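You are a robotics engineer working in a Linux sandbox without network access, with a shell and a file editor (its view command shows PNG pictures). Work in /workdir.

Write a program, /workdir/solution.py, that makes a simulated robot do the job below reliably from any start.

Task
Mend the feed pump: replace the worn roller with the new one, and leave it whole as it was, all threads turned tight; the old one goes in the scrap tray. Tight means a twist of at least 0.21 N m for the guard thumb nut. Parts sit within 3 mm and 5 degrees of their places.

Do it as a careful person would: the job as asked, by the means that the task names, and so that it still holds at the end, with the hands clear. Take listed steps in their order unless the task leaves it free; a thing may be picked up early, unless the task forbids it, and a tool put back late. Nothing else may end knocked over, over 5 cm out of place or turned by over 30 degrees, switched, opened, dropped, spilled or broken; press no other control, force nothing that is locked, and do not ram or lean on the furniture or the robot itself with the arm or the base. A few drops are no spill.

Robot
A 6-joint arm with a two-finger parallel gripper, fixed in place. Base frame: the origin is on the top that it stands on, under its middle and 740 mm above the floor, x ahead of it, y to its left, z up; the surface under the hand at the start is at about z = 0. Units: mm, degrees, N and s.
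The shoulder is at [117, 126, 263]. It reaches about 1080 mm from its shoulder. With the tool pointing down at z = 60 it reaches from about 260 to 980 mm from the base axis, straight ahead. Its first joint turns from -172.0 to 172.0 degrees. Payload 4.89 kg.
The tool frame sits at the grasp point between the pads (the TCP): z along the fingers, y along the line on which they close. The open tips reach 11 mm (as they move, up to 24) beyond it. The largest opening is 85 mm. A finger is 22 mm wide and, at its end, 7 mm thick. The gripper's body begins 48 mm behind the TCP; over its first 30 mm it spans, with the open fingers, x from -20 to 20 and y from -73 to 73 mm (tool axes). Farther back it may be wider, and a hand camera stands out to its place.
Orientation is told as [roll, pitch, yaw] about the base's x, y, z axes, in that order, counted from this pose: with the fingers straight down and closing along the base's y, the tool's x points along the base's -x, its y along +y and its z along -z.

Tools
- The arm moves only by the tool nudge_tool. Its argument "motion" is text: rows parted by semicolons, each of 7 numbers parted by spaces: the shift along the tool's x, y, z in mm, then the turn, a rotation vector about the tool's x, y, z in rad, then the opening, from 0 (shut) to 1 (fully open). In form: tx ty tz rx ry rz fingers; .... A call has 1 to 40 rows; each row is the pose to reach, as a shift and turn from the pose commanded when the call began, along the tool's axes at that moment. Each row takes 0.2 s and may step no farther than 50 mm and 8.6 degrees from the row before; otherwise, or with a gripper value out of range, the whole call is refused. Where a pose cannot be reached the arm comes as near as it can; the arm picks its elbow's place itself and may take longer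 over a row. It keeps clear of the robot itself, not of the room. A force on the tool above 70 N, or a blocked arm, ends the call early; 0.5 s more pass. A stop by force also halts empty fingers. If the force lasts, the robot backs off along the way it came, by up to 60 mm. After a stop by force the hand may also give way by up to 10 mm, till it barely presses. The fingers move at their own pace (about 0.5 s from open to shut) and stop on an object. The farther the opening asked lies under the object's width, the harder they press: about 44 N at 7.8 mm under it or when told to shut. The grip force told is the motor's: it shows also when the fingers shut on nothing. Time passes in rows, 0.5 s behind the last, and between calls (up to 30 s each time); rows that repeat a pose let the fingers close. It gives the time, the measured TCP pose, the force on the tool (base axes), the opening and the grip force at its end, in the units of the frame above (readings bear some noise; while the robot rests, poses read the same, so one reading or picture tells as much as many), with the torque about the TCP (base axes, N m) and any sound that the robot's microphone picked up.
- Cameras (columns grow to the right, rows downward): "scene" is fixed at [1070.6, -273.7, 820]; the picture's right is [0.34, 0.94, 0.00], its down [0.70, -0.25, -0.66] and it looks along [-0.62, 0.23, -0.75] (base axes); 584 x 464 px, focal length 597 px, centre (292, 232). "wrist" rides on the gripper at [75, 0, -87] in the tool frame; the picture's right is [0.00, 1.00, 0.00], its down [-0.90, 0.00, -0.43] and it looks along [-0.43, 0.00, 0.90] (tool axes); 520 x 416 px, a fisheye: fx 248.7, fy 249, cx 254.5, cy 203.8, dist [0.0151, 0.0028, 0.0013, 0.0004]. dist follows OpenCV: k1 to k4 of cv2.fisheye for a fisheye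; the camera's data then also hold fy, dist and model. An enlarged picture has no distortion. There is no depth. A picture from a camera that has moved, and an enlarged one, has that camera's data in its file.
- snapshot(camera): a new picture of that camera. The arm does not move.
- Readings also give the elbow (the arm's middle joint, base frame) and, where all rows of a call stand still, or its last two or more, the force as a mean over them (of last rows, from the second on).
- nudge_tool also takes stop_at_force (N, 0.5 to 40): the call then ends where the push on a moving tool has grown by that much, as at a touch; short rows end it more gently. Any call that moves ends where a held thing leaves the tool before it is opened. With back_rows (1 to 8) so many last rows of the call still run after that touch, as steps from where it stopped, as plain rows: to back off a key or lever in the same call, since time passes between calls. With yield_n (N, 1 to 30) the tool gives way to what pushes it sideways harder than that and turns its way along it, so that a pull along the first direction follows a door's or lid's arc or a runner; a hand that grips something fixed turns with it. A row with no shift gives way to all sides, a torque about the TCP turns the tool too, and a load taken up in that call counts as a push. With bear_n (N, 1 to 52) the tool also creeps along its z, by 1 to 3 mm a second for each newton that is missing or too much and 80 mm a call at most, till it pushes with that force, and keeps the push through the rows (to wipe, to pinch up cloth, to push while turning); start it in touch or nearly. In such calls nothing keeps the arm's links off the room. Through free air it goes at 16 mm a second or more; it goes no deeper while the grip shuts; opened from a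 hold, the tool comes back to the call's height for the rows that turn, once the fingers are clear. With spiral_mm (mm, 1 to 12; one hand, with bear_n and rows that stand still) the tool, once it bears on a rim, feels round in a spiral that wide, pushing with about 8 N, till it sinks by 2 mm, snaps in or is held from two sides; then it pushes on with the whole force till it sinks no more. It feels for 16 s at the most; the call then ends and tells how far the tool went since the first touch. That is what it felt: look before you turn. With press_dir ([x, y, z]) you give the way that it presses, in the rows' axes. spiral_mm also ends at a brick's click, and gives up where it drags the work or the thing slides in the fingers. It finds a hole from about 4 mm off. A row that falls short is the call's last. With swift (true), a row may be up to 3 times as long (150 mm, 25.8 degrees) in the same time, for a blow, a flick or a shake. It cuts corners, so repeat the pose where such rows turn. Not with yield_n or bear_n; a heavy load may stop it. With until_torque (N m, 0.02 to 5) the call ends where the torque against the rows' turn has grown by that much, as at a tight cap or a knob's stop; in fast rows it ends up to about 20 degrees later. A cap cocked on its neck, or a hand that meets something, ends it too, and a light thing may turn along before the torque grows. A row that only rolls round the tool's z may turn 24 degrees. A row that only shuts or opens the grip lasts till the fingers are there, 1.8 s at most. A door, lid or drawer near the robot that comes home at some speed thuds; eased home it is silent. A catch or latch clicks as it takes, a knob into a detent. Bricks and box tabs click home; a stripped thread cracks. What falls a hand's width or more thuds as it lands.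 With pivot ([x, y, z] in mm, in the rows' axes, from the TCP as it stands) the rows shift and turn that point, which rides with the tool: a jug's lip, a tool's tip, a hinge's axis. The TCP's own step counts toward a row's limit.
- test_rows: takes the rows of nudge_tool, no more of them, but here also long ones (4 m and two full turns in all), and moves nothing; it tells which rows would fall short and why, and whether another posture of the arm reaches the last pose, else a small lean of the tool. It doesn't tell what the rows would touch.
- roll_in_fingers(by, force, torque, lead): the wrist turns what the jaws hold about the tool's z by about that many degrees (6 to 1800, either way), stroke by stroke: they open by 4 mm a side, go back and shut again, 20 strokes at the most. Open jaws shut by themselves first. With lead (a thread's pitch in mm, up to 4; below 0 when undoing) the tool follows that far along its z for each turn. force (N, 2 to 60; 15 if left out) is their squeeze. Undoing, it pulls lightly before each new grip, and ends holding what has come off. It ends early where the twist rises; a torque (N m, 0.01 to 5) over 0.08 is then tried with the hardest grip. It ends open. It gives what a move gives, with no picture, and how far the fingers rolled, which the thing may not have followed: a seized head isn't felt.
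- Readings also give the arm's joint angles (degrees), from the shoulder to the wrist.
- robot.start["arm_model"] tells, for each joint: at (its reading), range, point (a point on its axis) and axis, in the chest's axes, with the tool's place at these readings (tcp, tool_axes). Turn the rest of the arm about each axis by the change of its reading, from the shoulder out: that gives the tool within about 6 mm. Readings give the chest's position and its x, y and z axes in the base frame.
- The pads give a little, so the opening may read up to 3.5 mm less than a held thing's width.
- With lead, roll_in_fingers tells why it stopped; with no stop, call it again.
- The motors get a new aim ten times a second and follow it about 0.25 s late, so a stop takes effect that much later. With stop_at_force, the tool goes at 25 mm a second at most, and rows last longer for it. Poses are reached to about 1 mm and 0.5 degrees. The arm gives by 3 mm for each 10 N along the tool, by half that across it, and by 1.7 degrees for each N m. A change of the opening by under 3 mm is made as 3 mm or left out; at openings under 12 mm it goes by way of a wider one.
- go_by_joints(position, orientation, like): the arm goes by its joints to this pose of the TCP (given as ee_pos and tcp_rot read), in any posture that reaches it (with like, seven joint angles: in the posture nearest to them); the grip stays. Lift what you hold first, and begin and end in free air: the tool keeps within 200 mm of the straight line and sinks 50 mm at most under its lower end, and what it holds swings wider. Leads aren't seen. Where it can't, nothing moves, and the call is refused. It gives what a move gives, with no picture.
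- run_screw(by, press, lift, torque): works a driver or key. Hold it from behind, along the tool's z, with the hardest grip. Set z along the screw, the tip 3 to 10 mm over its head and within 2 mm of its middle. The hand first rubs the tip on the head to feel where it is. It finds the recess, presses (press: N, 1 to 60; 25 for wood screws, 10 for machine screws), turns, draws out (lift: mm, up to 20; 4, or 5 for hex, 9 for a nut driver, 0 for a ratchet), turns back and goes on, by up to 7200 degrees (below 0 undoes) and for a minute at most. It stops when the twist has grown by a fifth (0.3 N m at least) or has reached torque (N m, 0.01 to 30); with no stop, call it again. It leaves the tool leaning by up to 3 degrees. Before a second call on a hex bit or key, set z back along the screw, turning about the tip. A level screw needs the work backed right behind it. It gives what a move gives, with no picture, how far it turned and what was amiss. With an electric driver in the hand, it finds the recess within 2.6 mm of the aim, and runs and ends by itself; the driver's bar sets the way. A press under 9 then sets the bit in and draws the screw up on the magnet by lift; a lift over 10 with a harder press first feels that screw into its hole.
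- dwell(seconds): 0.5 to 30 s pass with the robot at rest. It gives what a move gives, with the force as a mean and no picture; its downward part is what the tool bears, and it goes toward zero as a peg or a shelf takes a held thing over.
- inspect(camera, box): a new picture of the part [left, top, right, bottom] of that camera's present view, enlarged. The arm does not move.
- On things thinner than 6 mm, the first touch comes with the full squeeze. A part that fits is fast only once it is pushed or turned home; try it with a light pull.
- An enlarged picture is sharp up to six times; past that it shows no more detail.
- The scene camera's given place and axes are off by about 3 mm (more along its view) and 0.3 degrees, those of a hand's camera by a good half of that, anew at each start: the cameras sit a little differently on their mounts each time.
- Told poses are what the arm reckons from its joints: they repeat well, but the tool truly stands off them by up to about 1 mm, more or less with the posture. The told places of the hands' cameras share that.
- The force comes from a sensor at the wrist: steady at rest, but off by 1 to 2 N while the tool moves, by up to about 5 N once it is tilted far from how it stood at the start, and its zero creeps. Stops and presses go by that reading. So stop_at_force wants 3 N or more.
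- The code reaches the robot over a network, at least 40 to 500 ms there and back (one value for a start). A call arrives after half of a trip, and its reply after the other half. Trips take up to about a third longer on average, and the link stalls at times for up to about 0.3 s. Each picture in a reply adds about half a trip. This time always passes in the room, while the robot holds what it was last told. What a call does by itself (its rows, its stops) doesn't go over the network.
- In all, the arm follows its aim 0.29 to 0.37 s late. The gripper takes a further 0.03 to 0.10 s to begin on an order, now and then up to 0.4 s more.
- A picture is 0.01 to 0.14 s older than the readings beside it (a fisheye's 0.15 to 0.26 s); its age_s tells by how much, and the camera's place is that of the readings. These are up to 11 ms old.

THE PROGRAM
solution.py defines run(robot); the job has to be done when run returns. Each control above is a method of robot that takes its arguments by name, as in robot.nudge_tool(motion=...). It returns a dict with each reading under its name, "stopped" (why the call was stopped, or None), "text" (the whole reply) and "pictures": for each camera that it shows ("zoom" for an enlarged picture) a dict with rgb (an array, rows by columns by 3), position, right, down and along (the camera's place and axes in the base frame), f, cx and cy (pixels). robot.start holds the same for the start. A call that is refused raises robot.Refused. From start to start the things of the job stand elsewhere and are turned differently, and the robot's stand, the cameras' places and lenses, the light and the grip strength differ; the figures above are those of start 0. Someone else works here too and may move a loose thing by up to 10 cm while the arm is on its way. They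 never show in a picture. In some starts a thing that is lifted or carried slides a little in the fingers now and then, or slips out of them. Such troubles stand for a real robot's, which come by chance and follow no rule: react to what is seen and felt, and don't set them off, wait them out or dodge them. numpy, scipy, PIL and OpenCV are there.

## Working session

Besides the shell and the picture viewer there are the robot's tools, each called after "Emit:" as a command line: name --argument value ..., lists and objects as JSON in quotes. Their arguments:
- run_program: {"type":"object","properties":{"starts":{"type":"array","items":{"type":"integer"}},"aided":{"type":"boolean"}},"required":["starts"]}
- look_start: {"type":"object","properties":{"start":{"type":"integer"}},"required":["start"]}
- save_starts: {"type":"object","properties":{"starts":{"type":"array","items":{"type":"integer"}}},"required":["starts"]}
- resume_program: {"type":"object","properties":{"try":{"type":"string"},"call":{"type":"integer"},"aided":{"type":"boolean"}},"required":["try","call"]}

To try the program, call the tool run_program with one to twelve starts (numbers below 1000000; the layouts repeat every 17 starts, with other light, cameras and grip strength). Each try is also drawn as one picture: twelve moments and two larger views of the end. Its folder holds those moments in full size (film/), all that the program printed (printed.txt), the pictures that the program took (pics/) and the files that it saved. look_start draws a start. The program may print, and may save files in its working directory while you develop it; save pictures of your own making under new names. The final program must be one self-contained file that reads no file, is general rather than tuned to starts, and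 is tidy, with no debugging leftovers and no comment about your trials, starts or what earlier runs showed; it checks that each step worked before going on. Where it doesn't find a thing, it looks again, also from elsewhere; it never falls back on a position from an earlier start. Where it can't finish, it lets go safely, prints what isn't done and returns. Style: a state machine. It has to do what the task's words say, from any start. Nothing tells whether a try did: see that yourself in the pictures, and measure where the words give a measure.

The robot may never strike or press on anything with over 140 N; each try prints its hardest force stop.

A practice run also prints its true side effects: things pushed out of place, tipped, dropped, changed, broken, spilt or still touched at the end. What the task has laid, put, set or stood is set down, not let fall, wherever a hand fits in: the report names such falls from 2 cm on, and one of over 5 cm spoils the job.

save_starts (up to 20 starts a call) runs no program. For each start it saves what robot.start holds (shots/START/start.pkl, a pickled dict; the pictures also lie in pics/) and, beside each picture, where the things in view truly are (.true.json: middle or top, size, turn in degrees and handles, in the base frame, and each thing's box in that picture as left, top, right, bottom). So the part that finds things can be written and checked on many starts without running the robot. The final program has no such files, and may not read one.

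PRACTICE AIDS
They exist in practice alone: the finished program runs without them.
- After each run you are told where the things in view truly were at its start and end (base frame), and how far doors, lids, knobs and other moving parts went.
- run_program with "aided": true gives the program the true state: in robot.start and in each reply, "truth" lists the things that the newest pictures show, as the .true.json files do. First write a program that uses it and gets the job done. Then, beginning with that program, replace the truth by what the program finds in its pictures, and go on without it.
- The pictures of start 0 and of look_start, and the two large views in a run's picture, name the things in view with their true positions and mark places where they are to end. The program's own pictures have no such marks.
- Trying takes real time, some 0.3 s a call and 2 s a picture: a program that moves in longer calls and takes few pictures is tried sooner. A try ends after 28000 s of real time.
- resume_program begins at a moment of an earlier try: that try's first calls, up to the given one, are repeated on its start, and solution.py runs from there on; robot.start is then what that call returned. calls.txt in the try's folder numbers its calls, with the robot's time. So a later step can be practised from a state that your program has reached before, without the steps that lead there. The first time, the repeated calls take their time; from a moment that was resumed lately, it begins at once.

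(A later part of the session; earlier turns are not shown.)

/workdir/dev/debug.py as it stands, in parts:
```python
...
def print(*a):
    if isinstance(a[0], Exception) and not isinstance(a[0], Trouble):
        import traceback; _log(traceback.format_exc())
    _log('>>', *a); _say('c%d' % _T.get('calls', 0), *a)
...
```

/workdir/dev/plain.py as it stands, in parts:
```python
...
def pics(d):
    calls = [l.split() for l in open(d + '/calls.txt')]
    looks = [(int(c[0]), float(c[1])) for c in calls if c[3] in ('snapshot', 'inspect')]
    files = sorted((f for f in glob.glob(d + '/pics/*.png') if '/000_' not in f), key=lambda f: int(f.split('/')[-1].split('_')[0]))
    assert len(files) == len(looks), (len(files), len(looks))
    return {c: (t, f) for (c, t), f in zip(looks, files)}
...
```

Emit:
run_program --starts '[3102,3103,3104,3105,3106,71234,250777,640019]'

```text
start 3102: the program ran to its end; ended at 605 s after 309 calls; force stops 0; side effects: none; picture: runs/046_start3102/film.png
truly, at the start (base frame, mm): feed pump drive middle [608.0, -243.0, 69.0], turned -3.0 degrees; roller middle [609.0, -222.0, 73.0], turned -3.0 degrees; roller middle [589.0, -252.0, 73.0], turned -3.0 degrees; roller middle [247.0, -315.0, 13.0], turned -167.0 degrees; rotor spider middle [608.0, -238.0, 97.0], turned -3.0 degrees; rotor guard middle [608.0, -243.0, 125.0], turned -3.0 degrees; guard thumb nut middle [542.0, -239.0, 128.0], turned -3.0 degrees; guard thumb nut middle [674.0, -247.0, 128.0], turned -3.0 degrees; worn roller middle [625.0, -255.0, 73.0], turned -3.0 degrees; scrap tray inside top [877.0, -256.0, 4.0], turned -35.0 degrees; feed pump leaflet middle [641.0, 81.0, 133.0], turned -21.0 degrees
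truly, at the end (base frame, mm): feed pump drive middle [608.0, -243.0, 69.0], turned -3.0 degrees; roller middle [609.0, -222.0, 73.0], turned -3.0 degrees; roller middle [589.0, -252.0, 73.0], turned -3.0 degrees; roller middle [625.0, -254.0, 73.0], turned -125.0 degrees; rotor spider middle [608.0, -238.0, 97.0], turned -4.0 degrees; rotor guard middle [609.0, -243.0, 124.0], turned -4.0 degrees; guard thumb nut middle [542.0, -239.0, 128.0], turned -170.0 degrees; guard thumb nut middle [673.0, -247.0, 128.0], turned 105.0 degrees; worn roller middle [877.0, -257.0, 17.0], turned 9.0 degrees; scrap tray inside top [877.0, -256.0, 4.0], turned -35.0 degrees; scrap tray middle [877.0, -256.0, 15.0], turned -35.0 degrees; feed pump leaflet middle [641.0, 81.0, 133.0], turned -21.0 degrees
the guard is not where it was
the thumb nut 1 is tight: 0.45 N m
the thumb nut 2 is tight: 0.43 N m
The pump is mended.

start 3103: the program ran to its end; ended at 1856 s after 1358 calls; force stops 0; side effects: hp nut0 on the floor; picture: runs/046_start3103/film.png
truly, at the start (base frame, mm): feed pump drive middle [484.0, -169.0, 69.0], turned 7.0 degrees; roller middle [481.0, -148.0, 73.0], turned 7.0 degrees; roller middle [467.0, -181.0, 73.0], turned 7.0 degrees; roller middle [270.0, -231.0, 13.0], turned -55.0 degrees; rotor spider middle [483.0, -163.0, 97.0], turned 7.0 degrees; rotor guard middle [484.0, -169.0, 125.0], turned 7.0 degrees; guard thumb nut middle [419.0, -177.0, 128.0], turned 7.0 degrees; guard thumb nut middle [550.0, -160.0, 128.0], turned 7.0 degrees; worn roller middle [503.0, -177.0, 73.0], turned 7.0 degrees; scrap tray inside top [729.0, -180.0, 4.0], turned -39.0 degrees; feed pump leaflet middle [465.0, 113.0, 133.0],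 turned 17.0 degrees
truly, at the end (base frame, mm): 
the thumb nut 1 has left the fingers
the arm did not get there (out of reach)
the thumb nut 1 is not where it was
the arm did not get there (out of reach)
the thumb nut 1 is not where it was
the arm did not get there (out of reach)
the thumb nut 1 is not where it was
the arm did not get there (out of reach)
the thumb nut 1 is not where it was
NOT DONE: the thumb nut 1 is not fitted
NOT DONE: the thumb nut 2 is not fitted

start 3104: the program ran to its end; ended at 509 s after 282 calls; force stops 0; side effects: none; picture: runs/046_start3104/film.png
truly, at the start (base frame, mm): feed pump drive middle [350.0, -388.0, 69.0], turned -36.0 degrees; roller middle [363.0, -371.0, 73.0], turned -36.0 degrees; roller middle [330.0, -386.0, 73.0], turned -36.0 degrees; roller middle [356.0, -226.0, 13.0], turned -95.0 degrees; rotor spider middle [353.0, -384.0, 97.0], turned -36.0 degrees; rotor guard middle [350.0, -388.0, 125.0], turned -36.0 degrees; guard thumb nut middle [297.0, -350.0, 128.0], turned -36.0 degrees; guard thumb nut middle [404.0, -426.0, 128.0], turned -36.0 degrees; worn roller middle [359.0, -407.0, 73.0], turned -36.0 degrees; scrap tray inside top [511.0, -533.0, 4.0], turned -78.0 degrees; scrap tray middle [511.0, -533.0, 15.0], turned -78.0 degrees
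truly, at the end (base frame, mm): feed pump drive middle [350.0, -388.0, 69.0], turned -36.0 degrees; roller middle [363.0, -371.0, 73.0], turned -36.0 degrees; roller middle [330.0, -386.0, 73.0], turned -36.0 degrees; roller middle [359.0, -407.0, 73.0], turned -73.0 degrees; rotor spider middle [353.0, -384.0, 97.0], turned -35.0 degrees; rotor guard middle [350.0, -388.0, 124.0], turned -36.0 degrees; guard thumb nut middle [297.0, -350.0, 128.0], turned 60.0 degrees; guard thumb nut middle [404.0, -426.0, 128.0], turned -104.0 degrees; worn roller middle [510.0, -533.0, 17.0], turned -38.0 degrees; scrap tray inside top [511.0, -533.0, 4.0], turned -78.0 degrees; scrap tray middle [511.0, -533.0, 15.0], turned -78.0 degrees
the thumb nut 1 is tight: 0.41 N m
the thumb nut 2 is tight: 0.41 N m
The pump is mended.

start 3105: the program ran to its end; ended at 681 s after 358 calls; force stops 0; side effects: none; picture: runs/046_start3105/film.png
truly, at the start (base frame, mm): feed pump drive middle [547.0, -63.0, 69.0], turned -50.0 degrees; roller middle [563.0, -50.0, 73.0], turned -50.0 degrees; roller middle [527.0, -56.0, 73.0], turned -50.0 degrees; roller middle [318.0, -130.0, 13.0], turned 69.0 degrees; rotor spider middle [551.0, -60.0, 97.0], turned -50.0 degrees; rotor guard middle [547.0, -63.0, 125.0], turned -50.0 degrees; guard thumb nut middle [505.0, -13.0, 128.0], turned -50.0 degrees; guard thumb nut middle [590.0, -114.0, 128.0], turned -50.0 degrees; worn roller middle [551.0, -84.0, 73.0], turned -50.0 degrees; scrap tray inside top [781.0, -23.0, 4.0], turned -27.0 degrees
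truly, at the end (base frame, mm): feed pump drive middle [547.0, -63.0, 69.0], turned -50.0 degrees; roller middle [563.0, -50.0, 73.0], turned -50.0 degrees; roller middle [527.0, -56.0, 73.0], turned -50.0 degrees; roller middle [551.0, -84.0, 73.0], turned 65.0 degrees; rotor spider middle [551.0, -60.0, 97.0], turned -50.0 degrees; rotor guard middle [546.0, -63.0, 124.0], turned -50.0 degrees; guard thumb nut middle [504.0, -13.0, 128.0], turned 28.0 degrees; guard thumb nut middle [589.0, -114.0, 128.0], turned -90.0 degrees; worn roller middle [782.0, -24.0, 17.0], turned -49.0 degrees; scrap tray inside top [781.0, -23.0, 4.0], turned -27.0 degrees; scrap tray middle [781.0, -23.0, 15.0], turned -27.0 degrees; feed pump leaflet middle [582.0, 255.0, 133.0], turned 15.0 degrees
the spider is not where it was
the guard has left the fingers
the thumb nut 1 is tight: 0.46 N m
the thumb nut 2 is tight: 0.44 N m
The pump is mended.

start 3106: the program ran to its end; ended at 520 s after 266 calls; force stops 0; side effects: none; picture: runs/046_start3106/film.png
truly, at the start (base frame, mm): feed pump drive middle [605.0, -157.0, 69.0], turned -24.0 degrees; roller middle [613.0, -138.0, 73.0], turned -24.0 degrees; roller middle [584.0, -159.0, 73.0], turned -24.0 degrees; roller middle [455.0, -158.0, 13.0], turned 104.0 degrees; rotor spider middle [607.0, -152.0, 97.0], turned -24.0 degrees; rotor guard middle [605.0, -157.0, 125.0], turned -24.0 degrees; guard thumb nut middle [545.0, -129.0, 128.0], turned -24.0 degrees; guard thumb nut middle [665.0, -184.0, 128.0], turned -24.0 degrees; worn roller middle [617.0, -174.0, 73.0], turned -24.0 degrees; scrap tray inside top [858.0, -171.0, 4.0], turned -1.0 degrees
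truly, at the end (base frame, mm): feed pump drive middle [604.0, -157.0, 69.0], turned -24.0 degrees; roller middle [613.0, -137.0, 73.0], turned -24.0 degrees; roller middle [616.0, -173.0, 73.0], turned 64.0 degrees; rotor spider middle [606.0, -151.0, 97.0], turned -24.0 degrees; rotor guard middle [604.0, -156.0, 124.0], turned -24.0 degrees; guard thumb nut middle [544.0, -129.0, 128.0], turned 59.0 degrees; guard thumb nut middle [664.0, -184.0, 128.0], turned -107.0 degrees; worn roller middle [858.0, -171.0, 17.0], turned -17.0 degrees; scrap tray inside top [858.0, -171.0, 4.0], turned -1.0 degrees; scrap tray middle [858.0, -171.0, 15.0], turned -1.0 degrees; feed pump leaflet middle [586.0, 125.0, 133.0], turned 18.0 degrees
the thumb nut 1 is tight: 0.53 N m
the thumb nut 2 is tight: 0.40 N m
The pump is mended.

start 71234: the program ran to its end; ended at 542 s after 317 calls; force stops 0; side effects: none; picture: runs/046_start71234/film.png
truly, at the start (base frame, mm): feed pump drive middle [472.0, -157.0, 69.0], turned 8.0 degrees; roller middle [469.0, -136.0, 73.0], turned 8.0 degrees; roller middle [456.0, -170.0, 73.0], turned 8.0 degrees; roller middle [273.0, -120.0, 13.0], turned -9.0 degrees; rotor spider middle [471.0, -152.0, 97.0], turned 8.0 degrees; rotor guard middle [472.0, -157.0, 125.0], turned 8.0 degrees; guard thumb nut middle [407.0, -166.0, 128.0], turned 8.0 degrees; guard thumb nut middle [538.0, -149.0, 128.0], turned 8.0 degrees; worn roller middle [492.0, -165.0, 73.0], turned 8.0 degrees; scrap tray inside top [735.0, -202.0, 4.0], turned -32.0 degrees
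truly, at the end (base frame, mm): feed pump drive middle [472.0, -157.0, 69.0], turned 7.0 degrees; roller middle [469.0, -136.0, 73.0], turned 8.0 degrees; roller middle [455.0, -170.0, 73.0], turned 7.0 degrees; roller middle [491.0, -165.0, 73.0], turned 12.0 degrees; rotor spider middle [471.0, -152.0, 97.0], turned 7.0 degrees; rotor guard middle [472.0, -157.0, 124.0], turned 7.0 degrees; guard thumb nut middle [407.0, -166.0, 128.0], turned 123.0 degrees; guard thumb nut middle [537.0, -148.0, 128.0], turned 125.0 degrees; worn roller middle [735.0, -203.0, 17.0], turned 13.0 degrees; scrap tray inside top [735.0, -202.0, 4.0], turned -32.0 degrees; scrap tray middle [735.0, -202.0, 15.0], turned -32.0 degrees; feed pump leaflet middle [667.0, 117.0, 133.0], turned -14.0 degrees
the thumb nut 1 is tight: 0.42 N m
the thumb nut 2 is tight: 0.54 N m
The pump is mended.

start 250777: the program ran to its end; ended at 520 s after 290 calls; force stops 0; side effects: none; picture: runs/046_start250777/film.png
truly, at the start (base frame, mm): feed pump drive middle [350.0, -388.0, 69.0], turned -36.0 degrees; roller middle [363.0, -371.0, 73.0], turned -36.0 degrees; roller middle [329.0, -386.0, 73.0], turned -36.0 degrees; roller middle [355.0, -226.0, 13.0], turned -95.0 degrees; rotor spider middle [353.0, -384.0, 97.0], turned -36.0 degrees; rotor guard middle [350.0, -388.0, 125.0], turned -36.0 degrees; guard thumb nut middle [297.0, -350.0, 128.0], turned -36.0 degrees; guard thumb nut middle [404.0, -427.0, 128.0], turned -36.0 degrees; worn roller middle [359.0, -407.0, 73.0], turned -36.0 degrees; scrap tray inside top [510.0, -533.0, 4.0], turned -78.0 degrees; feed pump leaflet middle [447.0, -83.0, 133.0], turned -43.0 degrees; scrap tray middle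 [510.0, -533.0, 15.0], turned -78.0 degrees
truly, at the end (base frame, mm): feed pump drive middle [350.0, -388.0, 69.0], turned -36.0 degrees; roller middle [363.0, -371.0, 73.0], turned -36.0 degrees; roller middle [329.0, -386.0, 73.0], turned -36.0 degrees; roller middle [359.0, -407.0, 73.0], turned -88.0 degrees; rotor spider middle [354.0, -384.0, 97.0], turned -35.0 degrees; rotor guard middle [351.0, -389.0, 124.0], turned -36.0 degrees; guard thumb nut middle [297.0, -350.0, 128.0], turned 102.0 degrees; guard thumb nut middle [404.0, -427.0, 128.0], turned 64.0 degrees; worn roller middle [510.0, -533.0, 17.0], turned -34.0 degrees; scrap tray inside top [510.0, -533.0, 4.0], turned -78.0 degrees; scrap tray middle [510.0, -533.0, 15.0], turned -78.0 degrees
the thumb nut 1 is tight: 0.49 N m
the thumb nut 2 is tight: 0.40 N m
The pump is mended.

start 640019: the program ran to its end; ended at 489 s after 264 calls; force stops 0; side effects: none; picture: runs/046_start640019/film.png
truly, at the start (base frame, mm): feed pump drive middle [410.0, -203.0, 69.0], turned -4.0 degrees; roller middle [411.0, -182.0, 73.0], turned -4.0 degrees; roller middle [391.0, -212.0, 73.0], turned -4.0 degrees; roller middle [548.0, -118.0, 13.0], turned 121.0 degrees; rotor spider middle [410.0, -197.0, 97.0], turned -4.0 degrees; rotor guard middle [410.0, -203.0, 125.0], turned -4.0 degrees; guard thumb nut middle [344.0, -198.0, 128.0], turned -4.0 degrees; guard thumb nut middle [476.0, -207.0, 128.0], turned -4.0 degrees; worn roller middle [427.0, -214.0, 73.0], turned -4.0 degrees; scrap tray inside top [754.0, -127.0, 4.0], turned -18.0 degrees; feed pump leaflet middle [565.0, 177.0, 133.0], turned 21.0 degrees
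truly, at the end (base frame, mm): feed pump drive middle [410.0, -202.0, 69.0], turned -4.0 degrees; roller middle [411.0, -181.0, 73.0], turned -4.0 degrees; roller middle [391.0, -211.0, 73.0], turned -4.0 degrees; roller middle [428.0, -214.0, 73.0], turned 80.0 degrees; rotor spider middle [410.0, -197.0, 97.0], turned -4.0 degrees; rotor guard middle [410.0, -202.0, 124.0], turned -4.0 degrees; guard thumb nut middle [344.0, -197.0, 128.0], turned 145.0 degrees; guard thumb nut middle [476.0, -207.0, 128.0], turned -82.0 degrees; worn roller middle [754.0, -127.0, 17.0], turned 22.0 degrees; scrap tray inside top [754.0, -127.0, 4.0], turned -18.0 degrees; scrap tray middle [754.0, -127.0, 15.0], turned -18.0 degrees; feed pump leaflet middle [565.0, 177.0, 133.0], turned 21.0 degrees
the thumb nut 1 is tight: 0.42 N m
the thumb nut 2 is tight: 0.54 N m
The pump is mended.
```

```bash
cd /workdir; grep -nE "open\(|pickle|truth|\.save\(|imwrite|TODO|debug|start [0-9]|trial" solution.py; grep -nE "^(import|from) " solution.py; sed -n 1,30p solution.py; sed -n '1840,1900p' solution.py
```

```text
1148:        trials, tints = [], [grown(part.tint(view.colours()), 6) for view in views]
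1151:            trials += [(*search(tinted, part.solids, poses, 35, whole=True), level)
1153:        trials.sort(key=lambda trial: -trial[1])
1154:        return best_of(self.refine(part, views, m, level) for m, _, level in trials[:12])
1504:        solids, trials = self.shape_of(self.pump), []
1508:                trials.append(search([view], solids, spun(flat(x, y, 0, yaw), turns), 40, whole=True))
1509:        trials.sort(key=lambda trial: -trial[1])
1510:        self.guesses = cycle([m[:2, 3] for m, score in trials if score > 0.4] + [self.arm.aim[:2, 3]])
6:import copy
7:import math
8:from collections import Counter
9:from itertools import cycle, product
11:import cv2
12:import numpy as np
13:from scipy import ndimage
14:from scipy.spatial import ConvexHull
15:from scipy.spatial.transform import Rotation
"""Mend the feed pump: swap the worn roller for the new one and close the pump again.

Parts are found by fitting their outlines to the pictures. Lengths are in mm and
angles in degrees; a pose is a 4 x 4 matrix in the base frame.
"""
import copy
import math
from collections import Counter
from itertools import cycle, product

import cv2
import numpy as np
from scipy import ndimage
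from scipy.spatial import ConvexHull
from scipy.spatial.transform import Rotation


class Trouble(Exception):
    """A step did not work out."""


# ---------------------------------------------------------------- poses

DOWN = np.diag([-1.0, 1.0, -1.0])
UP = np.array([0.0, 0.0, 1.0])


def turn(axis, degrees):
    return Rotation.from_euler(axis, degrees, degrees=True).as_matrix()

        return self.find_again

    def push_free(self):
        """Push a part that the fingers cannot get round to a place with more room."""
        arm, part = self.arm, self.part
        tool, shift = self.plan_push(part)
        arm.through(self.way_to(shifted(tool, 40 * UP)), PUSH_OPENING)
        if not arm.feel(-40 * UP, 5):
            arm.feel(shift, 8)
            part.pose = shifted(part.pose, shift)
        arm.move(shifted(arm.aim, 40 * UP))
        self.sought = part
        return self.find_again

    def give_up(self):
        """Put down what is held, take the hand clear and tell what is left to do."""
        for step in (self.put_aside, self.let_go_below, self.withdraw):
            try:
                step()
            except Exception as trouble:
                print(trouble)
        for part in self.to_remove:
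            print("NOT DONE: the %s is not %s" % (part.name, "in the tray" if part is self.worn else "taken off"))
        for part in self.to_fit:
            print("NOT DONE: the %s is not fitted" % part.name)
        return None

    def put_aside(self):
        if self.in_hand is not None and not self.part.fitted:
            self.put_down()

    def let_go_below(self):
        """Lower what is still held onto whatever is under it, and let go."""
        if self.in_hand is not None:
            self.arm.feel(-self.arm.aim[2, 3] * UP, 4)
            self.let_go()

    def withdraw(self):
        self.arm.rise(CLEAR_Z)

    def run(self):
        state, visits = self.guess, Counter()
        while state:
            visits[state, self.part] += 1
            if visits[state, self.part] > MOST_VISITS * (10 if state == self.choose else 1):
                state = self.give_up
            try:
                state = state()
            except Dropped:
                print("the %s has left the fingers" % self.part.name)
                state = self.retrieve
            except Missing as trouble:
                print(trouble)
                self.sought, state = trouble.thing, self.find_again
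            except Exception as trouble:
                print(trouble)
                state = self.choose if self.surveyed else self.survey


def run(robot):
    Job(robot).run()
```

View /workdir/runs/046_start3103/film.png

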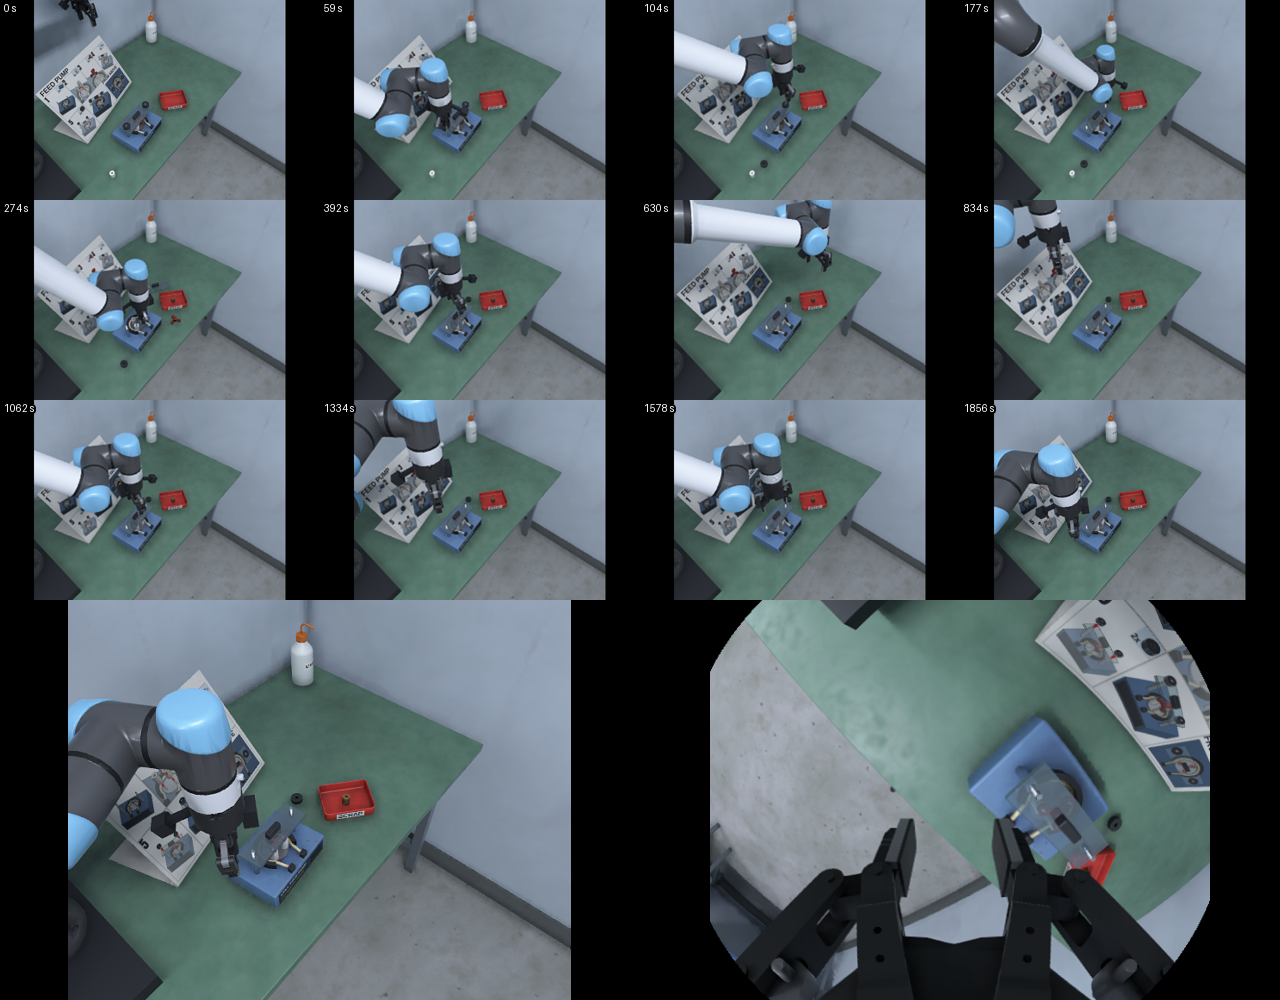

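```bash
cd /workdir; md5sum solution.py keep/v024.py; ls runs/046_start3103; head -3 runs/046_start3103/calls.txt | cut -c1-300; grep -n -iE "left|thud|slip|fell" runs/046_start3103/calls.txt | cut -c1-260 | head; cat dev/plain.py
```

```text
16af7c422e536d9923844ca0a26c79f2  solution.py
16af7c422e536d9923844ca0a26c79f2  keep/v024.py
calls.txt
film
film.png
pics
printed.txt
solution.py
1 1.2 s test_rows
2 4.0 s nudge_tool
3 4.1 s snapshot
"""pictures of a run of the final build, by call number"""
import glob, json, sys, numpy as np, cv2
from io_ import *
def pics(d):
    calls = [l.split() for l in open(d + '/calls.txt')]
    looks = [(int(c[0]), float(c[1])) for c in calls if c[3] in ('snapshot', 'inspect')]
    files = sorted((f for f in glob.glob(d + '/pics/*.png') if '/000_' not in f), key=lambda f: int(f.split('/')[-1].split('_')[0]))
    assert len(files) == len(looks), (len(files), len(looks))
    return {c: (t, f) for (c, t), f in zip(looks, files)}
def sheet(d, calls, cols=5, size=(390, 312)):
    P, ims = pics(d), []
    for c in calls:
        if c in P:
            im = load(P[c][1])['rgb']; s = min(size[0] / im.shape[1], size[1] / im.shape[0])
            im = cv2.resize(im, None, fx=s, fy=s, interpolation=cv2.INTER_AREA)
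            cv2.putText(im, 'c%d t%.0f' % (c, P[c][0]), (4, 16), 0, 0.55, (255, 255, 0), 2); ims.append(im)
    grid(ims, cols)
if __name__ == '__main__':
    calls = []
    for a in sys.argv[2:]:
        calls += list(range(int(a.split('-')[0]), int(a.split('-')[-1]) + 1))
    sheet(sys.argv[1], calls)
```

```bash
cd /workdir; awk '$2>335 && $2<400' runs/046_start3103/calls.txt | tr '\n' ';'; echo; cd dev; python3 - <<'E'
import plain
P=plain.pics('../runs/046_start3103')
print([(c,t) for c,(t,f) in P.items() if 335<t<400])
E
```

```text
197 335.4 s nudge_tool;198 336.6 s nudge_tool;199 336.8 s test_rows;200 340.1 s nudge_tool;201 340.2 s snapshot;202 340.6 s inspect;203 341.6 s inspect;204 342.5 s inspect;205 343.4 s inspect;206 344.2 s test_rows;207 345.4 s nudge_tool;208 345.5 s snapshot;209 345.9 s inspect;210 346.8 s inspect;211 347.7 s inspect;212 348.5 s inspect;213 349.4 s test_rows;214 351.0 s nudge_tool;215 351.1 s snapshot;216 351.4 s inspect;217 352.4 s inspect;218 353.3 s inspect;219 354.3 s inspect;220 356.7 s nudge_tool;221 356.8 s inspect;222 359.3 s nudge_tool;223 359.4 s inspect;224 361.7 s nudge_tool;225 361.8 s inspect;226 392.0 s test_rows;227 396.0 s nudge_tool;228 396.1 s snapshot;229 396.5 s inspect;230 397.3 s inspect;231 397.8 s inspect;232 398.7 s inspect;233 399.3 s test_rows;
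[(201, 340.2), (202, 340.6), (203, 341.6), (204, 342.5), (205, 343.4), (208, 345.5), (209, 345.9), (210, 346.8), (211, 347.7), (212, 348.5), (215, 351.1), (216, 351.4), (217, 352.4), (218, 353.3), (219, 354.3), (221, 356.8), (223, 359.4), (225, 361.8), (228, 396.1), (229, 396.5), (230, 397.3), (231, 397.8), (232, 398.7)]
```

```bash
cd /workdir; cat src/f_worker.py
```

```text
# ---------------------------------------------------------------- looking, planning and handling

CARRY_Z = 192.0  # TCP height at which a held part clears the studs
CLEAR_Z = 260.0  # TCP height at which the hand is well clear of the work
HIGH_Z = 380.0  # TCP height over everything on the bench
PUSH_OPENING = 12.0
GOOD_MATCH = 0.55


class Missing(Trouble):
    """A thing is not where it was last seen."""

    def __init__(self, thing):
        super().__init__("the %s is not where it was" % thing.name)
        self.thing = thing


class Worker:
    """What is known of the bench, and the skills that the steps of the job are made of."""

    def __init__(self, robot):
        self.robot, self.arm, self.bench = robot, Arm(robot), Bench()
        self.pump = Thing("pump", DRIVE, "blue", (9000, 50000), 360)
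        self.pump.solids = DRIVE + [s for p in PINS for s in placed(NEW_ROLLER[:1], flat(*p, ROLLER_Z), seen=False)]
        self.tray = Thing("scrap tray", TRAY, "red", (5000, 22000), 180, TRAY_FLOOR)
        self.nuts, self.guard, self.spider, self.worn, self.new = make_parts()
        self.parts = [*self.nuts, self.guard, self.spider, self.worn, self.new]
        self.part = None  # the part being worked on
        self.in_hand = None  # its pose in the tool frame, while it is held

    # ---- what is known

    def known(self, but=None):
        """The things whose places are known."""
        for part in self.parts:
            if part.fitted:
                unknown = self.pump.pose is None or part.seat is None
                part.pose = None if unknown else shifted(self.pump.pose @ part.seat, part.lift * UP)
        return [t for t in (self.pump, self.tray, *self.parts) if t.pose is not None and t is not but]

    def room(self, but=None, wary=True):
        return Room(self.bench.heights(self.known(but), wary))

    def shape_of(self, thing):
        """A thing's solids; for the pump, with the parts that are on it now."""
        if thing is not self.pump:
            return thing.solids
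        solids = list(thing.solids)
        for part in self.parts:
            if part.fitted and part.seat is not None:
                solids += placed([s for s in part.solids if not s.group.startswith("mark")],
                                 shifted(part.seat, part.lift * UP))
        return [Solid(s.points, s.group, s.shade) if s.group == "plate" else s for s in solids]

    # ---- looking

    def without_held(self, view, see_through=False):
        if self.in_hand is None:
            return view
        m = self.arm.tool @ self.in_hand
        return view.without([apply(m, s.points) for s in self.part.solids if s.opaque or not see_through])

    def close_up(self, thing, m, margin=10.0):
        return self.without_held(self.arm.close_up(apply(m, thing.points), margin), see_through=True)

    def hover_over(self, m, height, angle):
        """Take the open hand over a place, with the wrist at this angle; higher up beside something tall."""
        if self.bench.from_tall(m[:3, 3]) < 80:
            height = Bench.TALL + 25
        self.arm.through(self.way_to(self.arm.with_wrist(pointing_down((*m[:2, 3], height), 0), angle)), FULL_OPENING)

    def from_three_sides(self, thing, m, margin):
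        """Close-ups of a thing's place, with the hand camera on three sides of it."""
        views = []
        for angle, height in ((-20, 250), (70, 200), (160, 200)):
            self.hover_over(m, height, angle)
            views.append(self.close_up(thing, m, margin))
        return views

    @staticmethod
    def stands_out(part, view, m):
        """Tell whether something else than the mat shows where a part is thought to be."""
        inside = view.cover([apply(m, s.points) for s in part.solids if s.opaque]) & view.clear
        return inside.any() and view.colours()["mat"][inside].mean() < 0.8

    def on_the_mat(self, thing, view, m):
        """Tell whether an overview shows mat around a thing; the drawings on the leaflet have none around them."""
        inside = view.cover(thing.pieces(m))
        ring = grown(inside, 7) & ~grown(inside, 1) & view.clear & ~Bench.covered(view, self.known(but=thing))
        return ring.sum() < 20 or view.colours()["greenish"][ring].mean() > 0.4

    def measure(self, thing, view, m, reach, yaws=(0,)):
        """Fit a thing that stands near the pose m; None if it does not show there."""
        solids = self.shape_of(thing)
        far_or_aslant = m[2, 3] < view.eye[2] - 350 or tilt_of(view.tool) < 175
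        play = (5, 5, 3 * far_or_aslant, 0, 0, 5 * thing.shows_turns(m))
        fit = Fit([view], solids, search([view], solids, spun(m, yaws), reach)[0], play)
        fit.pose = at_height(fit.pose, m[2, 3])
        good = fit.match > GOOD_MATCH and fit.seen > 0.25
        return fit if good and (thing not in self.parts or self.stands_out(thing, view, fit.pose)) else None

    def make_out(self, part, views, places):
        """Fit a part that lies, any way up, near one of these places (x, y, level)."""
        trials, tints = [], [grown(part.tint(view.colours()), 6) for view in views]
        for level in {place[2] for place in places}:
            tinted = [view.only(tint) for view, tint in zip(self.above(level, views, part), tints)]
            trials += [(*search(tinted, part.solids, poses, 35, whole=True), level)
                       for place in places if place[2] == level for poses in part.attitudes(place)]
        trials.sort(key=lambda trial: -trial[1])
        return best_of(self.refine(part, views, m, level) for m, _, level in trials[:12])

    def refine(self, part, views, m, level):
        """Fit a part that lies about so on a level; a free tilt has to match clearly better."""
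        views, fits = self.above(level, views, part), []
        turns = np.linspace(-1, 1, 9) * min(32, 500 / part.radius) if part.shows_turns(m) else (0,)
        m = search(views, part.solids, spun(m, turns), 4)[0]
        resting, free = (4, 4, 6 * (level > TRAY_Z), 0, 0, 8), (4, 4, 6, 12, 12, 8)
        for play, handicap, wide in ((resting, 0, ()), (free, 0.08, (14, 14, 11)))[:len(views)]:
            fit = Fit(views, part.solids, m, play, pose(apply(m, part.middle)), reaches=(*wide, 8, 6, 4, 3, 2, 2))
            fit.match = agreement(views, part.solids, fit.pose) - handicap
            if (fit.match > GOOD_MATCH + 0.07 * (len(views) > 1) and fit.seen > 0.35
                    and part.lowest(fit.pose) > min(level, DECK_Z) - 2
                    and any(self.stands_out(part, view, fit.pose) for view in views)):
                fits.append(fit)
        return best_of(fits)

    def above(self, level, views, part):
        """These views, less the known things that could hide a part lying on this level."""
        higher = [piece for thing in self.known(but=part) if thing.floor is None or level != TRAY_Z
                  for solid, piece in zip(thing.solids, thing.pieces())
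                  if solid.opaque and piece[:, 2].max() > level + 8]
        return [view.without(higher) for view in views]

    def look_again(self, thing, reach=8.0):
        """Measure a thing from where the hand is."""
        turns = (-2, 0, 2) if thing.radius > 50 else (-8, -4, 0, 4, 8) if thing.shows_turns(thing.pose) else (0,)
        fit = self.measure(thing, self.close_up(thing, thing.pose, reach + 4), thing.pose, reach, turns)
        if not fit:
            raise Missing(thing)
        thing.pose = fit.pose

    def look_around(self, place):
        """See that the pump and the tray have not been moved, and map the bench around a place."""
        view = self.without_held(self.arm.snapshot())
        mat = view.colours()["mat"]
        for thing in (self.pump, self.tray):
            inside = ~grown(~view.cover(thing.pieces()[:1]), 3) & view.clear
            if inside.sum() > 400 and mat[inside].mean() > 0.15:
                raise Missing(thing)
        self.bench.observe([view], self.known(), around=place)

    def likely_places(self, thing, view):
        """The places (x, y, yaw) in an overview that are worth a closer look for a thing."""
        bench, known = self.bench, self.known(but=thing)
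        places = bench.blobs(view, thing, known, DECK_Z if thing is self.pump else thing.height * 0.7)[:4]
        specks = bench.specks(view, thing, known)[:3] if thing in self.parts and bench.bare.any() else []
        return places + [(x, y, 0) for x, y in specks if all(math.dist((x, y), place[:2]) > 12 for place in places)]

    def spot(self, thing, view):
        """Look for a thing in an overview that the hand camera has just taken."""
        for x, y, yaw in self.likely_places(thing, view):
            zoom = self.close_up(thing, flat(x, y, 0, yaw), 25)
            if thing.period == 120:
                tries = [(0, range(0, 120, 8))]
            elif thing.period:
                tries = [(yaw + quarter, range(-9, 10, 3)) for quarter in range(0, thing.period, 90)]
            else:
                tries = [(0, (0,))]
            fit = best_of(self.measure(thing, zoom, flat(x, y, 0, yaw), 8 + thing.radius / 6, turns)
                          for yaw, turns in tries)
            plain = fit and fit.match > GOOD_MATCH + 0.07 and fit.seen > 0.7
            if plain and (thing not in self.parts or self.on_the_mat(thing, view, fit.pose)):
                thing.move_to(fit.pose)
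                return True
        return False

    def spot_fallen(self, part, view):
        """Look in such an overview for a part on the mat or on another part, and from nearer to see how it lies."""
        known, top, hints = self.known(but=part), self.bench.top(), []
        for x, y, _ in self.likely_places(part, view):
            levels = {0, *(t.height for t in known if t in self.parts and apart(t.pose, flat(x, y)) < 45
                           and not t.fitted)}
            places = [(x, y, level) for level in levels]
            fit = top[Bench.cells((x, y))] and self.make_out(part, [self.close_up(part, flat(x, y), 35)], places)
            if fit and self.on_the_mat(part, view, fit.pose):
                hints.append(places)
        for places in hints:
            fit = self.make_out(part, self.from_three_sides(part, flat(*places[0]), 35), places)
            if fit:
                part.move_to(fit.pose)
                return True
        return False

    def comb(self, part, thing):
        """Look for a part that has fallen onto its seat, onto the pump or into the tray."""
        views, fit = self.from_three_sides(thing, thing.pose, 14), None
        spots, levels = [(-30, 0), (30, 0)], [TRAY_Z]
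        if thing is self.pump:
            seats = [shifted(thing.pose @ part.seat, lift * UP) for lift in (0, 7)]
            fit = best_of(self.refine(part, views, seat, seat[2, 3]) for seat in seats)
            spots = product((-66, 0, 66), (-35, 35))
            levels = np.arange(DECK_Z + 2, part.seat[2, 3] + part.travel + 7, 13)
        if not fit or fit.match < 0.8:
            places = [(*apply(thing.pose, (x, y, 0))[:2], level) for x, y in spots for level in levels]
            fit = best_of([fit, self.make_out(part, views, places)])
        if fit:
            part.move_to(fit.pose)
        return bool(fit)

    def overviews(self, middle):
        """Take the hand high over the bench, to one place after another, and yield what it sees."""
        arm, heading, out = self.arm, bearing(middle), float(np.linalg.norm(middle[:2]))
        for farther, aside in ((-40, 30), (-110, -170), (170, -30), (-150, 170), (120, 150), (120, -220)):
            place = self.bench.viewpoint(turn("z", heading) @ (np.clip(out + farther, 350, 800), aside, 0), arm.foot)
            way = arm.route(pointing_down((*place, HIGH_Z), heading), min(HIGH_Z, max(arm.aim[2, 3], 330)))
            if arm.reaches(way):
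                arm.through(way, FULL_OPENING if self.in_hand is None else None)
                yield self.without_held(arm.snapshot())

    def watch_held(self):
        """Measure how the part sits in the fingers now; tell whether it shows there."""
        tool = self.arm.tool
        fit = self.fit_held(self.arm.close_up(apply(tool @ self.in_hand, self.part.points), 9))
        if fit.match > GOOD_MATCH:
            self.in_hand = np.linalg.inv(tool) @ fit.pose
        return fit.match > GOOD_MATCH

    def fit_held(self, view):
        """The held part's best fit. It may have slid, turned or tipped, but it stays between the pads."""
        part, pads = self.part, view.tool @ pose((0, 0, tip_reach(self.part.width) - 6))
        play = np.array([2, 0.2, 2, 0, 0, 3 if part.period else 0])
        turns = range(-15, 16, 3) if part is self.spider else (0,)

        def fit_from(slide, tip, play):
            m = pads @ pose((0, 0, slide), turn("y", tip)) @ np.linalg.inv(pads) @ view.tool @ self.in_hand
            m = search([view], part.solids, spun(m, turns), 4, along=pads[:3, 0])[0]
            return Fit([view], part.solids, m, play, pads, reaches=(6, 4, 3, 2, 2))

        straight = best_of(fit_from(slide, 0, play) for slide in (0, 4, 8, -4))
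        tipped = best_of(fit_from(slide, tip, play + (0, 0, 0, 0, 5, 0))
                         for slide in (0, 4) for tip in (0, -8, 8, -16, 16))
        differs = tilt_of(np.linalg.inv(straight.pose) @ tipped.pose) > 3
        return tipped if differs and tipped.match > straight.match + 0.02 else straight

    def held_plainly(self):
        """Tell whether the held part hangs straight and is deep enough in the fingers to be fitted."""
        return tilt_of(self.in_hand) > 176 and self.in_hand[2, 3] < self.part.grip_height + 6.5

    # ---- planning

    def way_to(self, target):
        """The way to a pose, high enough for what stands between."""
        line = np.linspace(self.arm.aim[:3, 3], target[:3, 3], 30)
        return self.arm.route(target, CARRY_Z if self.bench.from_tall(line).min() > 40 else 330)

    def first_in_reach(self, tools, scores):
        """The best of these tool poses that the arm can go to."""
        for k in np.argsort(-scores)[:40]:
            if scores[k] > -300 and self.arm.reaches(self.way_to(tools[k])):
                return tools[k]
        return None

    def roomiest(self, tools, opening, room, worth=0.0):
        """The best of these tool poses: room for the hand and for its way in counts most."""
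        arm, rim = self.arm, hand_rim(opening)
        free = np.minimum(room.beside(apply(tools, np.vstack([rim, rim - (0, 0, 30)]))), arm.wrist_room(room, tools))
        lean = np.degrees(np.arccos(np.clip(-tools[:, 2, 2], -1, 1)))
        scores = worth + np.minimum(free, 25) + 3 * np.minimum(free, 6) - lean / 6 - arm.strain(tools)
        return self.first_in_reach(tools, scores - 1000 * ((free < 1) | (lean > LEANS[1])))

    def plain_holds(self, part):
        """The holds from straight above, and their worth: the part goes back best as it came off."""
        holds = part.plain_holds((0, 180) if part.fitted and not part.period else None)
        same = [part.period and part.first_hold is not None and abs(wrap(yaw_of(hold) - part.first_hold)) < 30
                for hold in holds]
        return holds, 25.0 * np.array(same, bool)

    def plan_grasp(self, part):
        """Where to take a part: from straight above if that can be done, else with a lean, else nowhere."""
        choices = [lambda: self.plain_holds(part)] * (tilt_of(part.pose) < 4) + [part.leaning_holds] * (not part.fitted)
        for wary in (True, False):
            room = self.room(part, wary)
            for choice in choices:
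                holds, worth = choice()
                tools = part.pose @ holds
                knocks = sum(alike(tools, tool) for tool in part.blocked)
                grasp = self.roomiest(tools, part.opening, room, worth - 150 * knocks)
                if grasp is not None:
                    return grasp
        return None

    def plan_push(self, part):
        """How to push a hemmed-in part to where there is more room: the tool's first pose and its shift."""
        room, from_edge = self.room(part, wary=False), Bench.distance(~self.bench.top())
        level, middle = part.lowest(part.pose), apply(part.pose, part.middle)
        body, rim = part.underside(part.pose) + level * UP, hand_rim(PUSH_OPENING)
        lengths, tools, shifts, worth = np.arange(10, 200, 10), [], [], []
        for heading in range(0, 360, 15):
            way = np.array([*polar(1, heading), 0])
            moved = body + np.outer(lengths, way)[:, None]
            free = room.beside(moved)
            passes = np.minimum.accumulate(free) > min(room.beside(body), 2) - 4
            passes &= from_edge[Bench.cells(moved)].min(axis=1) > 30
            behind = ((middle - body) @ way).max() + 20
            for yaw, lean, aside in product(range(heading, heading + 360, 90), (0, 20, 40), (0, -7, 7, -13, 13)):
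                tool = pointing_down(middle - behind * way + aside * np.cross(UP, way), yaw, lean)
                tool = shifted(tool, (level + 4 - apply(tool, rim)[:, 2].min()) * UP)
                hand = room.beside(apply(tool, rim) + np.outer(lengths, way)[:, None])
                gain = np.minimum(free, 35) - lengths / 10 - abs(aside) / 2
                gain[~passes | (np.minimum.accumulate(hand) < 1)] = -999
                tools.append(tool)
                shifts.append((lengths[gain.argmax()] + 8) * way)
                worth.append(2 * gain.max())
        tool = self.roomiest(np.array(tools), PUSH_OPENING, room, np.array(worth))
        if tool is None:
            raise Trouble("the fingers cannot get at the %s" % part.name)
        return tool, shifts[np.abs(np.array(tools) - tool).sum(axis=(1, 2)).argmin()]

    def hanging(self, level):
        """The pose of the tool, pointing down over the origin, that has the held part on this level."""
        tool = pointing_down((0, 0, 0), 0)
        return at_height(tool, level + max(-self.part.lowest(tool @ self.in_hand), tip_reach(self.part.width) + 1.5))

    def plan_parking(self, part):
        """A free place near the pump for the held part: the tool's pose there."""
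        arm, bench, pump = self.arm, self.bench, self.pump.pose[:3, 3]
        (tilt,), (level,) = part.rests(np.linalg.inv(self.in_hand)[None], slack=3)
        if np.isinf(tilt):
            level = self.hanging(0)
        body = part.underside(level @ self.in_hand)
        plain = pointing_down((*body[:, :2].mean(axis=0), part.grip_height), 0)
        rim = np.vstack([apply(level, hand_rim(part.opening)), apply(plain, hand_rim(part.opening)), body])
        room, from_edge = self.room(but=part), Bench.distance(~bench.top())
        places = bench.places[::4, ::4][bench.bare[::4, ::4]]
        out, from_pump = np.linalg.norm(places - arm.foot, axis=1), np.linalg.norm(places - pump[:2], axis=1)
        usable = (out > 320) & (out < 780) & (from_pump < 420) & (room.maps[0][Bench.cells(places)] > 15)
        places, from_pump = places[usable], from_pump[usable]
        line = np.linspace(places, np.tile(pump[:2], (len(places), 1)), 12, axis=1)
        detour = np.maximum(60 - bench.from_tall(line).min(axis=1), 0)
        tools, scores = [], []
        for yaw in range(0, 360, 15):
            frames = np.tile(flat(0, 0, 0, yaw), (len(places), 1, 1))
            frames[:, :2, 3] = places
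            tool = frames @ level
            free = np.min([room.beside(apply(frames, rim)), arm.wrist_room(room, tool),
                           arm.wrist_room(room, frames @ plain)], axis=0)
            edge = from_edge[Bench.cells(apply(frames, body))].min(axis=1)
            score = (np.minimum(free, 30) + 3 * np.minimum(free, 10) + np.minimum(edge, 90) / 5
                     + 2 * np.minimum(edge, 30) - from_pump / 25 - detour / 5 - arm.strain(tool)
                     - 20 * (np.abs(arm.wrist_at(tool)) > WRIST_LIMIT - 20) - 1000 * (np.minimum(free, edge) < 4))
            best = np.argsort(-score)[:3]
            tools += list(tool[best])
            scores += list(score[best])
        place = self.first_in_reach(tools, np.array(scores)) if tools else None
        if place is None:
            raise Trouble("there is no room for the %s" % part.name)
        return place

    # ---- handling

    def reach_for(self, part, grasp):
        """Bring the open fingers round a part, measuring it on the way."""
        arm, hold = self.arm, np.linalg.inv(part.pose) @ grasp
        lean = lean_of(grasp)
        over = pointing_down((*part.pose[:2, 3], max(CARRY_Z, grasp[2, 3] + 50)), yaw_of(grasp), np.clip(lean, 0, 25))
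        arm.through(self.way_to(over), part.opening)
        if part.fitted:
            self.look_again(self.pump)
            self.known()
        else:
            self.look_around(part.pose[:3, 3])
            self.look_again(part, 14)
        short = part.height - part.grip_height + 30 if abs(lean) < 1 else 30
        back = pose((0, 0, -short))
        arm.through(arm.route(part.pose @ hold @ back, over[2, 3]))
        self.look_again(part, 4)
        arm.settle(part.pose @ hold @ back)
        if arm.feel(arm.aim[:3, 2] * short, 6):
            part.blocked.append(grasp)
            arm.move(arm.aim @ back)
            raise Trouble("the hand met something on the way to the %s" % part.name)

    def take_hold(self, part):
        """Shut the fingers on the part and note how it sits in them."""
        arm = self.arm
        arm.grip(0)
        if abs(arm.width - part.width) > 3:
            arm.move(arm.aim, part.opening)
            arm.move(arm.aim @ pose((0, 0, -30)))
            raise Trouble("the fingers did not close on the %s" % part.name)
        self.in_hand = np.linalg.inv(arm.tool) @ part.pose
        self.in_hand[1, 3] = 0

    def let_go(self):
        part, arm = self.part, self.arm
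        part.pose = arm.tool @ self.in_hand
        if part.fitted and part in self.nuts:
            part.lift = max(part.pose[2, 3] - NUT_Z, 0)
        arm.grip(part.opening - 2)
        self.in_hand = None
        arm.move(shifted(arm.aim, 30 * UP))

    def set_down(self, level):
        """Lower the held part till it stands on a top at this level, and let go."""
        arm, part, seen = self.arm, self.part, self.watch_held()
        arm.move(shifted(arm.aim, (level + 12 - part.lowest(arm.tool @ self.in_hand)) * UP))
        for _ in range(3):
            if not arm.feel((level - 5 - part.lowest(arm.tool @ self.in_hand)) * UP, 4, step=2.5):
                raise Trouble("the %s found nothing to stand on" % part.name)
            if part.lowest(arm.tool @ self.in_hand) < level + 2:
                break
            self.watch_held()
            if part.lowest(arm.tool @ self.in_hand) < level + 2:
                break
        self.let_go()
        if tilt_of(part.pose) < part.rights + 5:
            part.pose = flat(*part.pose[:2, 3], level, yaw_of(part.pose))
        part.pose = shifted(part.pose, (level - part.lowest(part.pose)) * UP)
        if not seen:
            raise Missing(part)

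    def put_down(self):
        """Set the held part down on a free place of the bench."""
        arm, part = self.arm, self.part
        for _ in range(4):
            place = self.plan_parking(part)
            arm.through(self.way_to(at_height(place, CARRY_Z)))
            self.look_around(place[:3, 3])
            points = np.vstack([apply(place, hand_rim(part.opening)), part.underside(place @ self.in_hand)])
            if self.room(but=part).beside(points) > 3:
                arm.move(shifted(place, 40 * UP))
                return self.set_down(0)
        raise Trouble("there is no room for the %s" % part.name)
```

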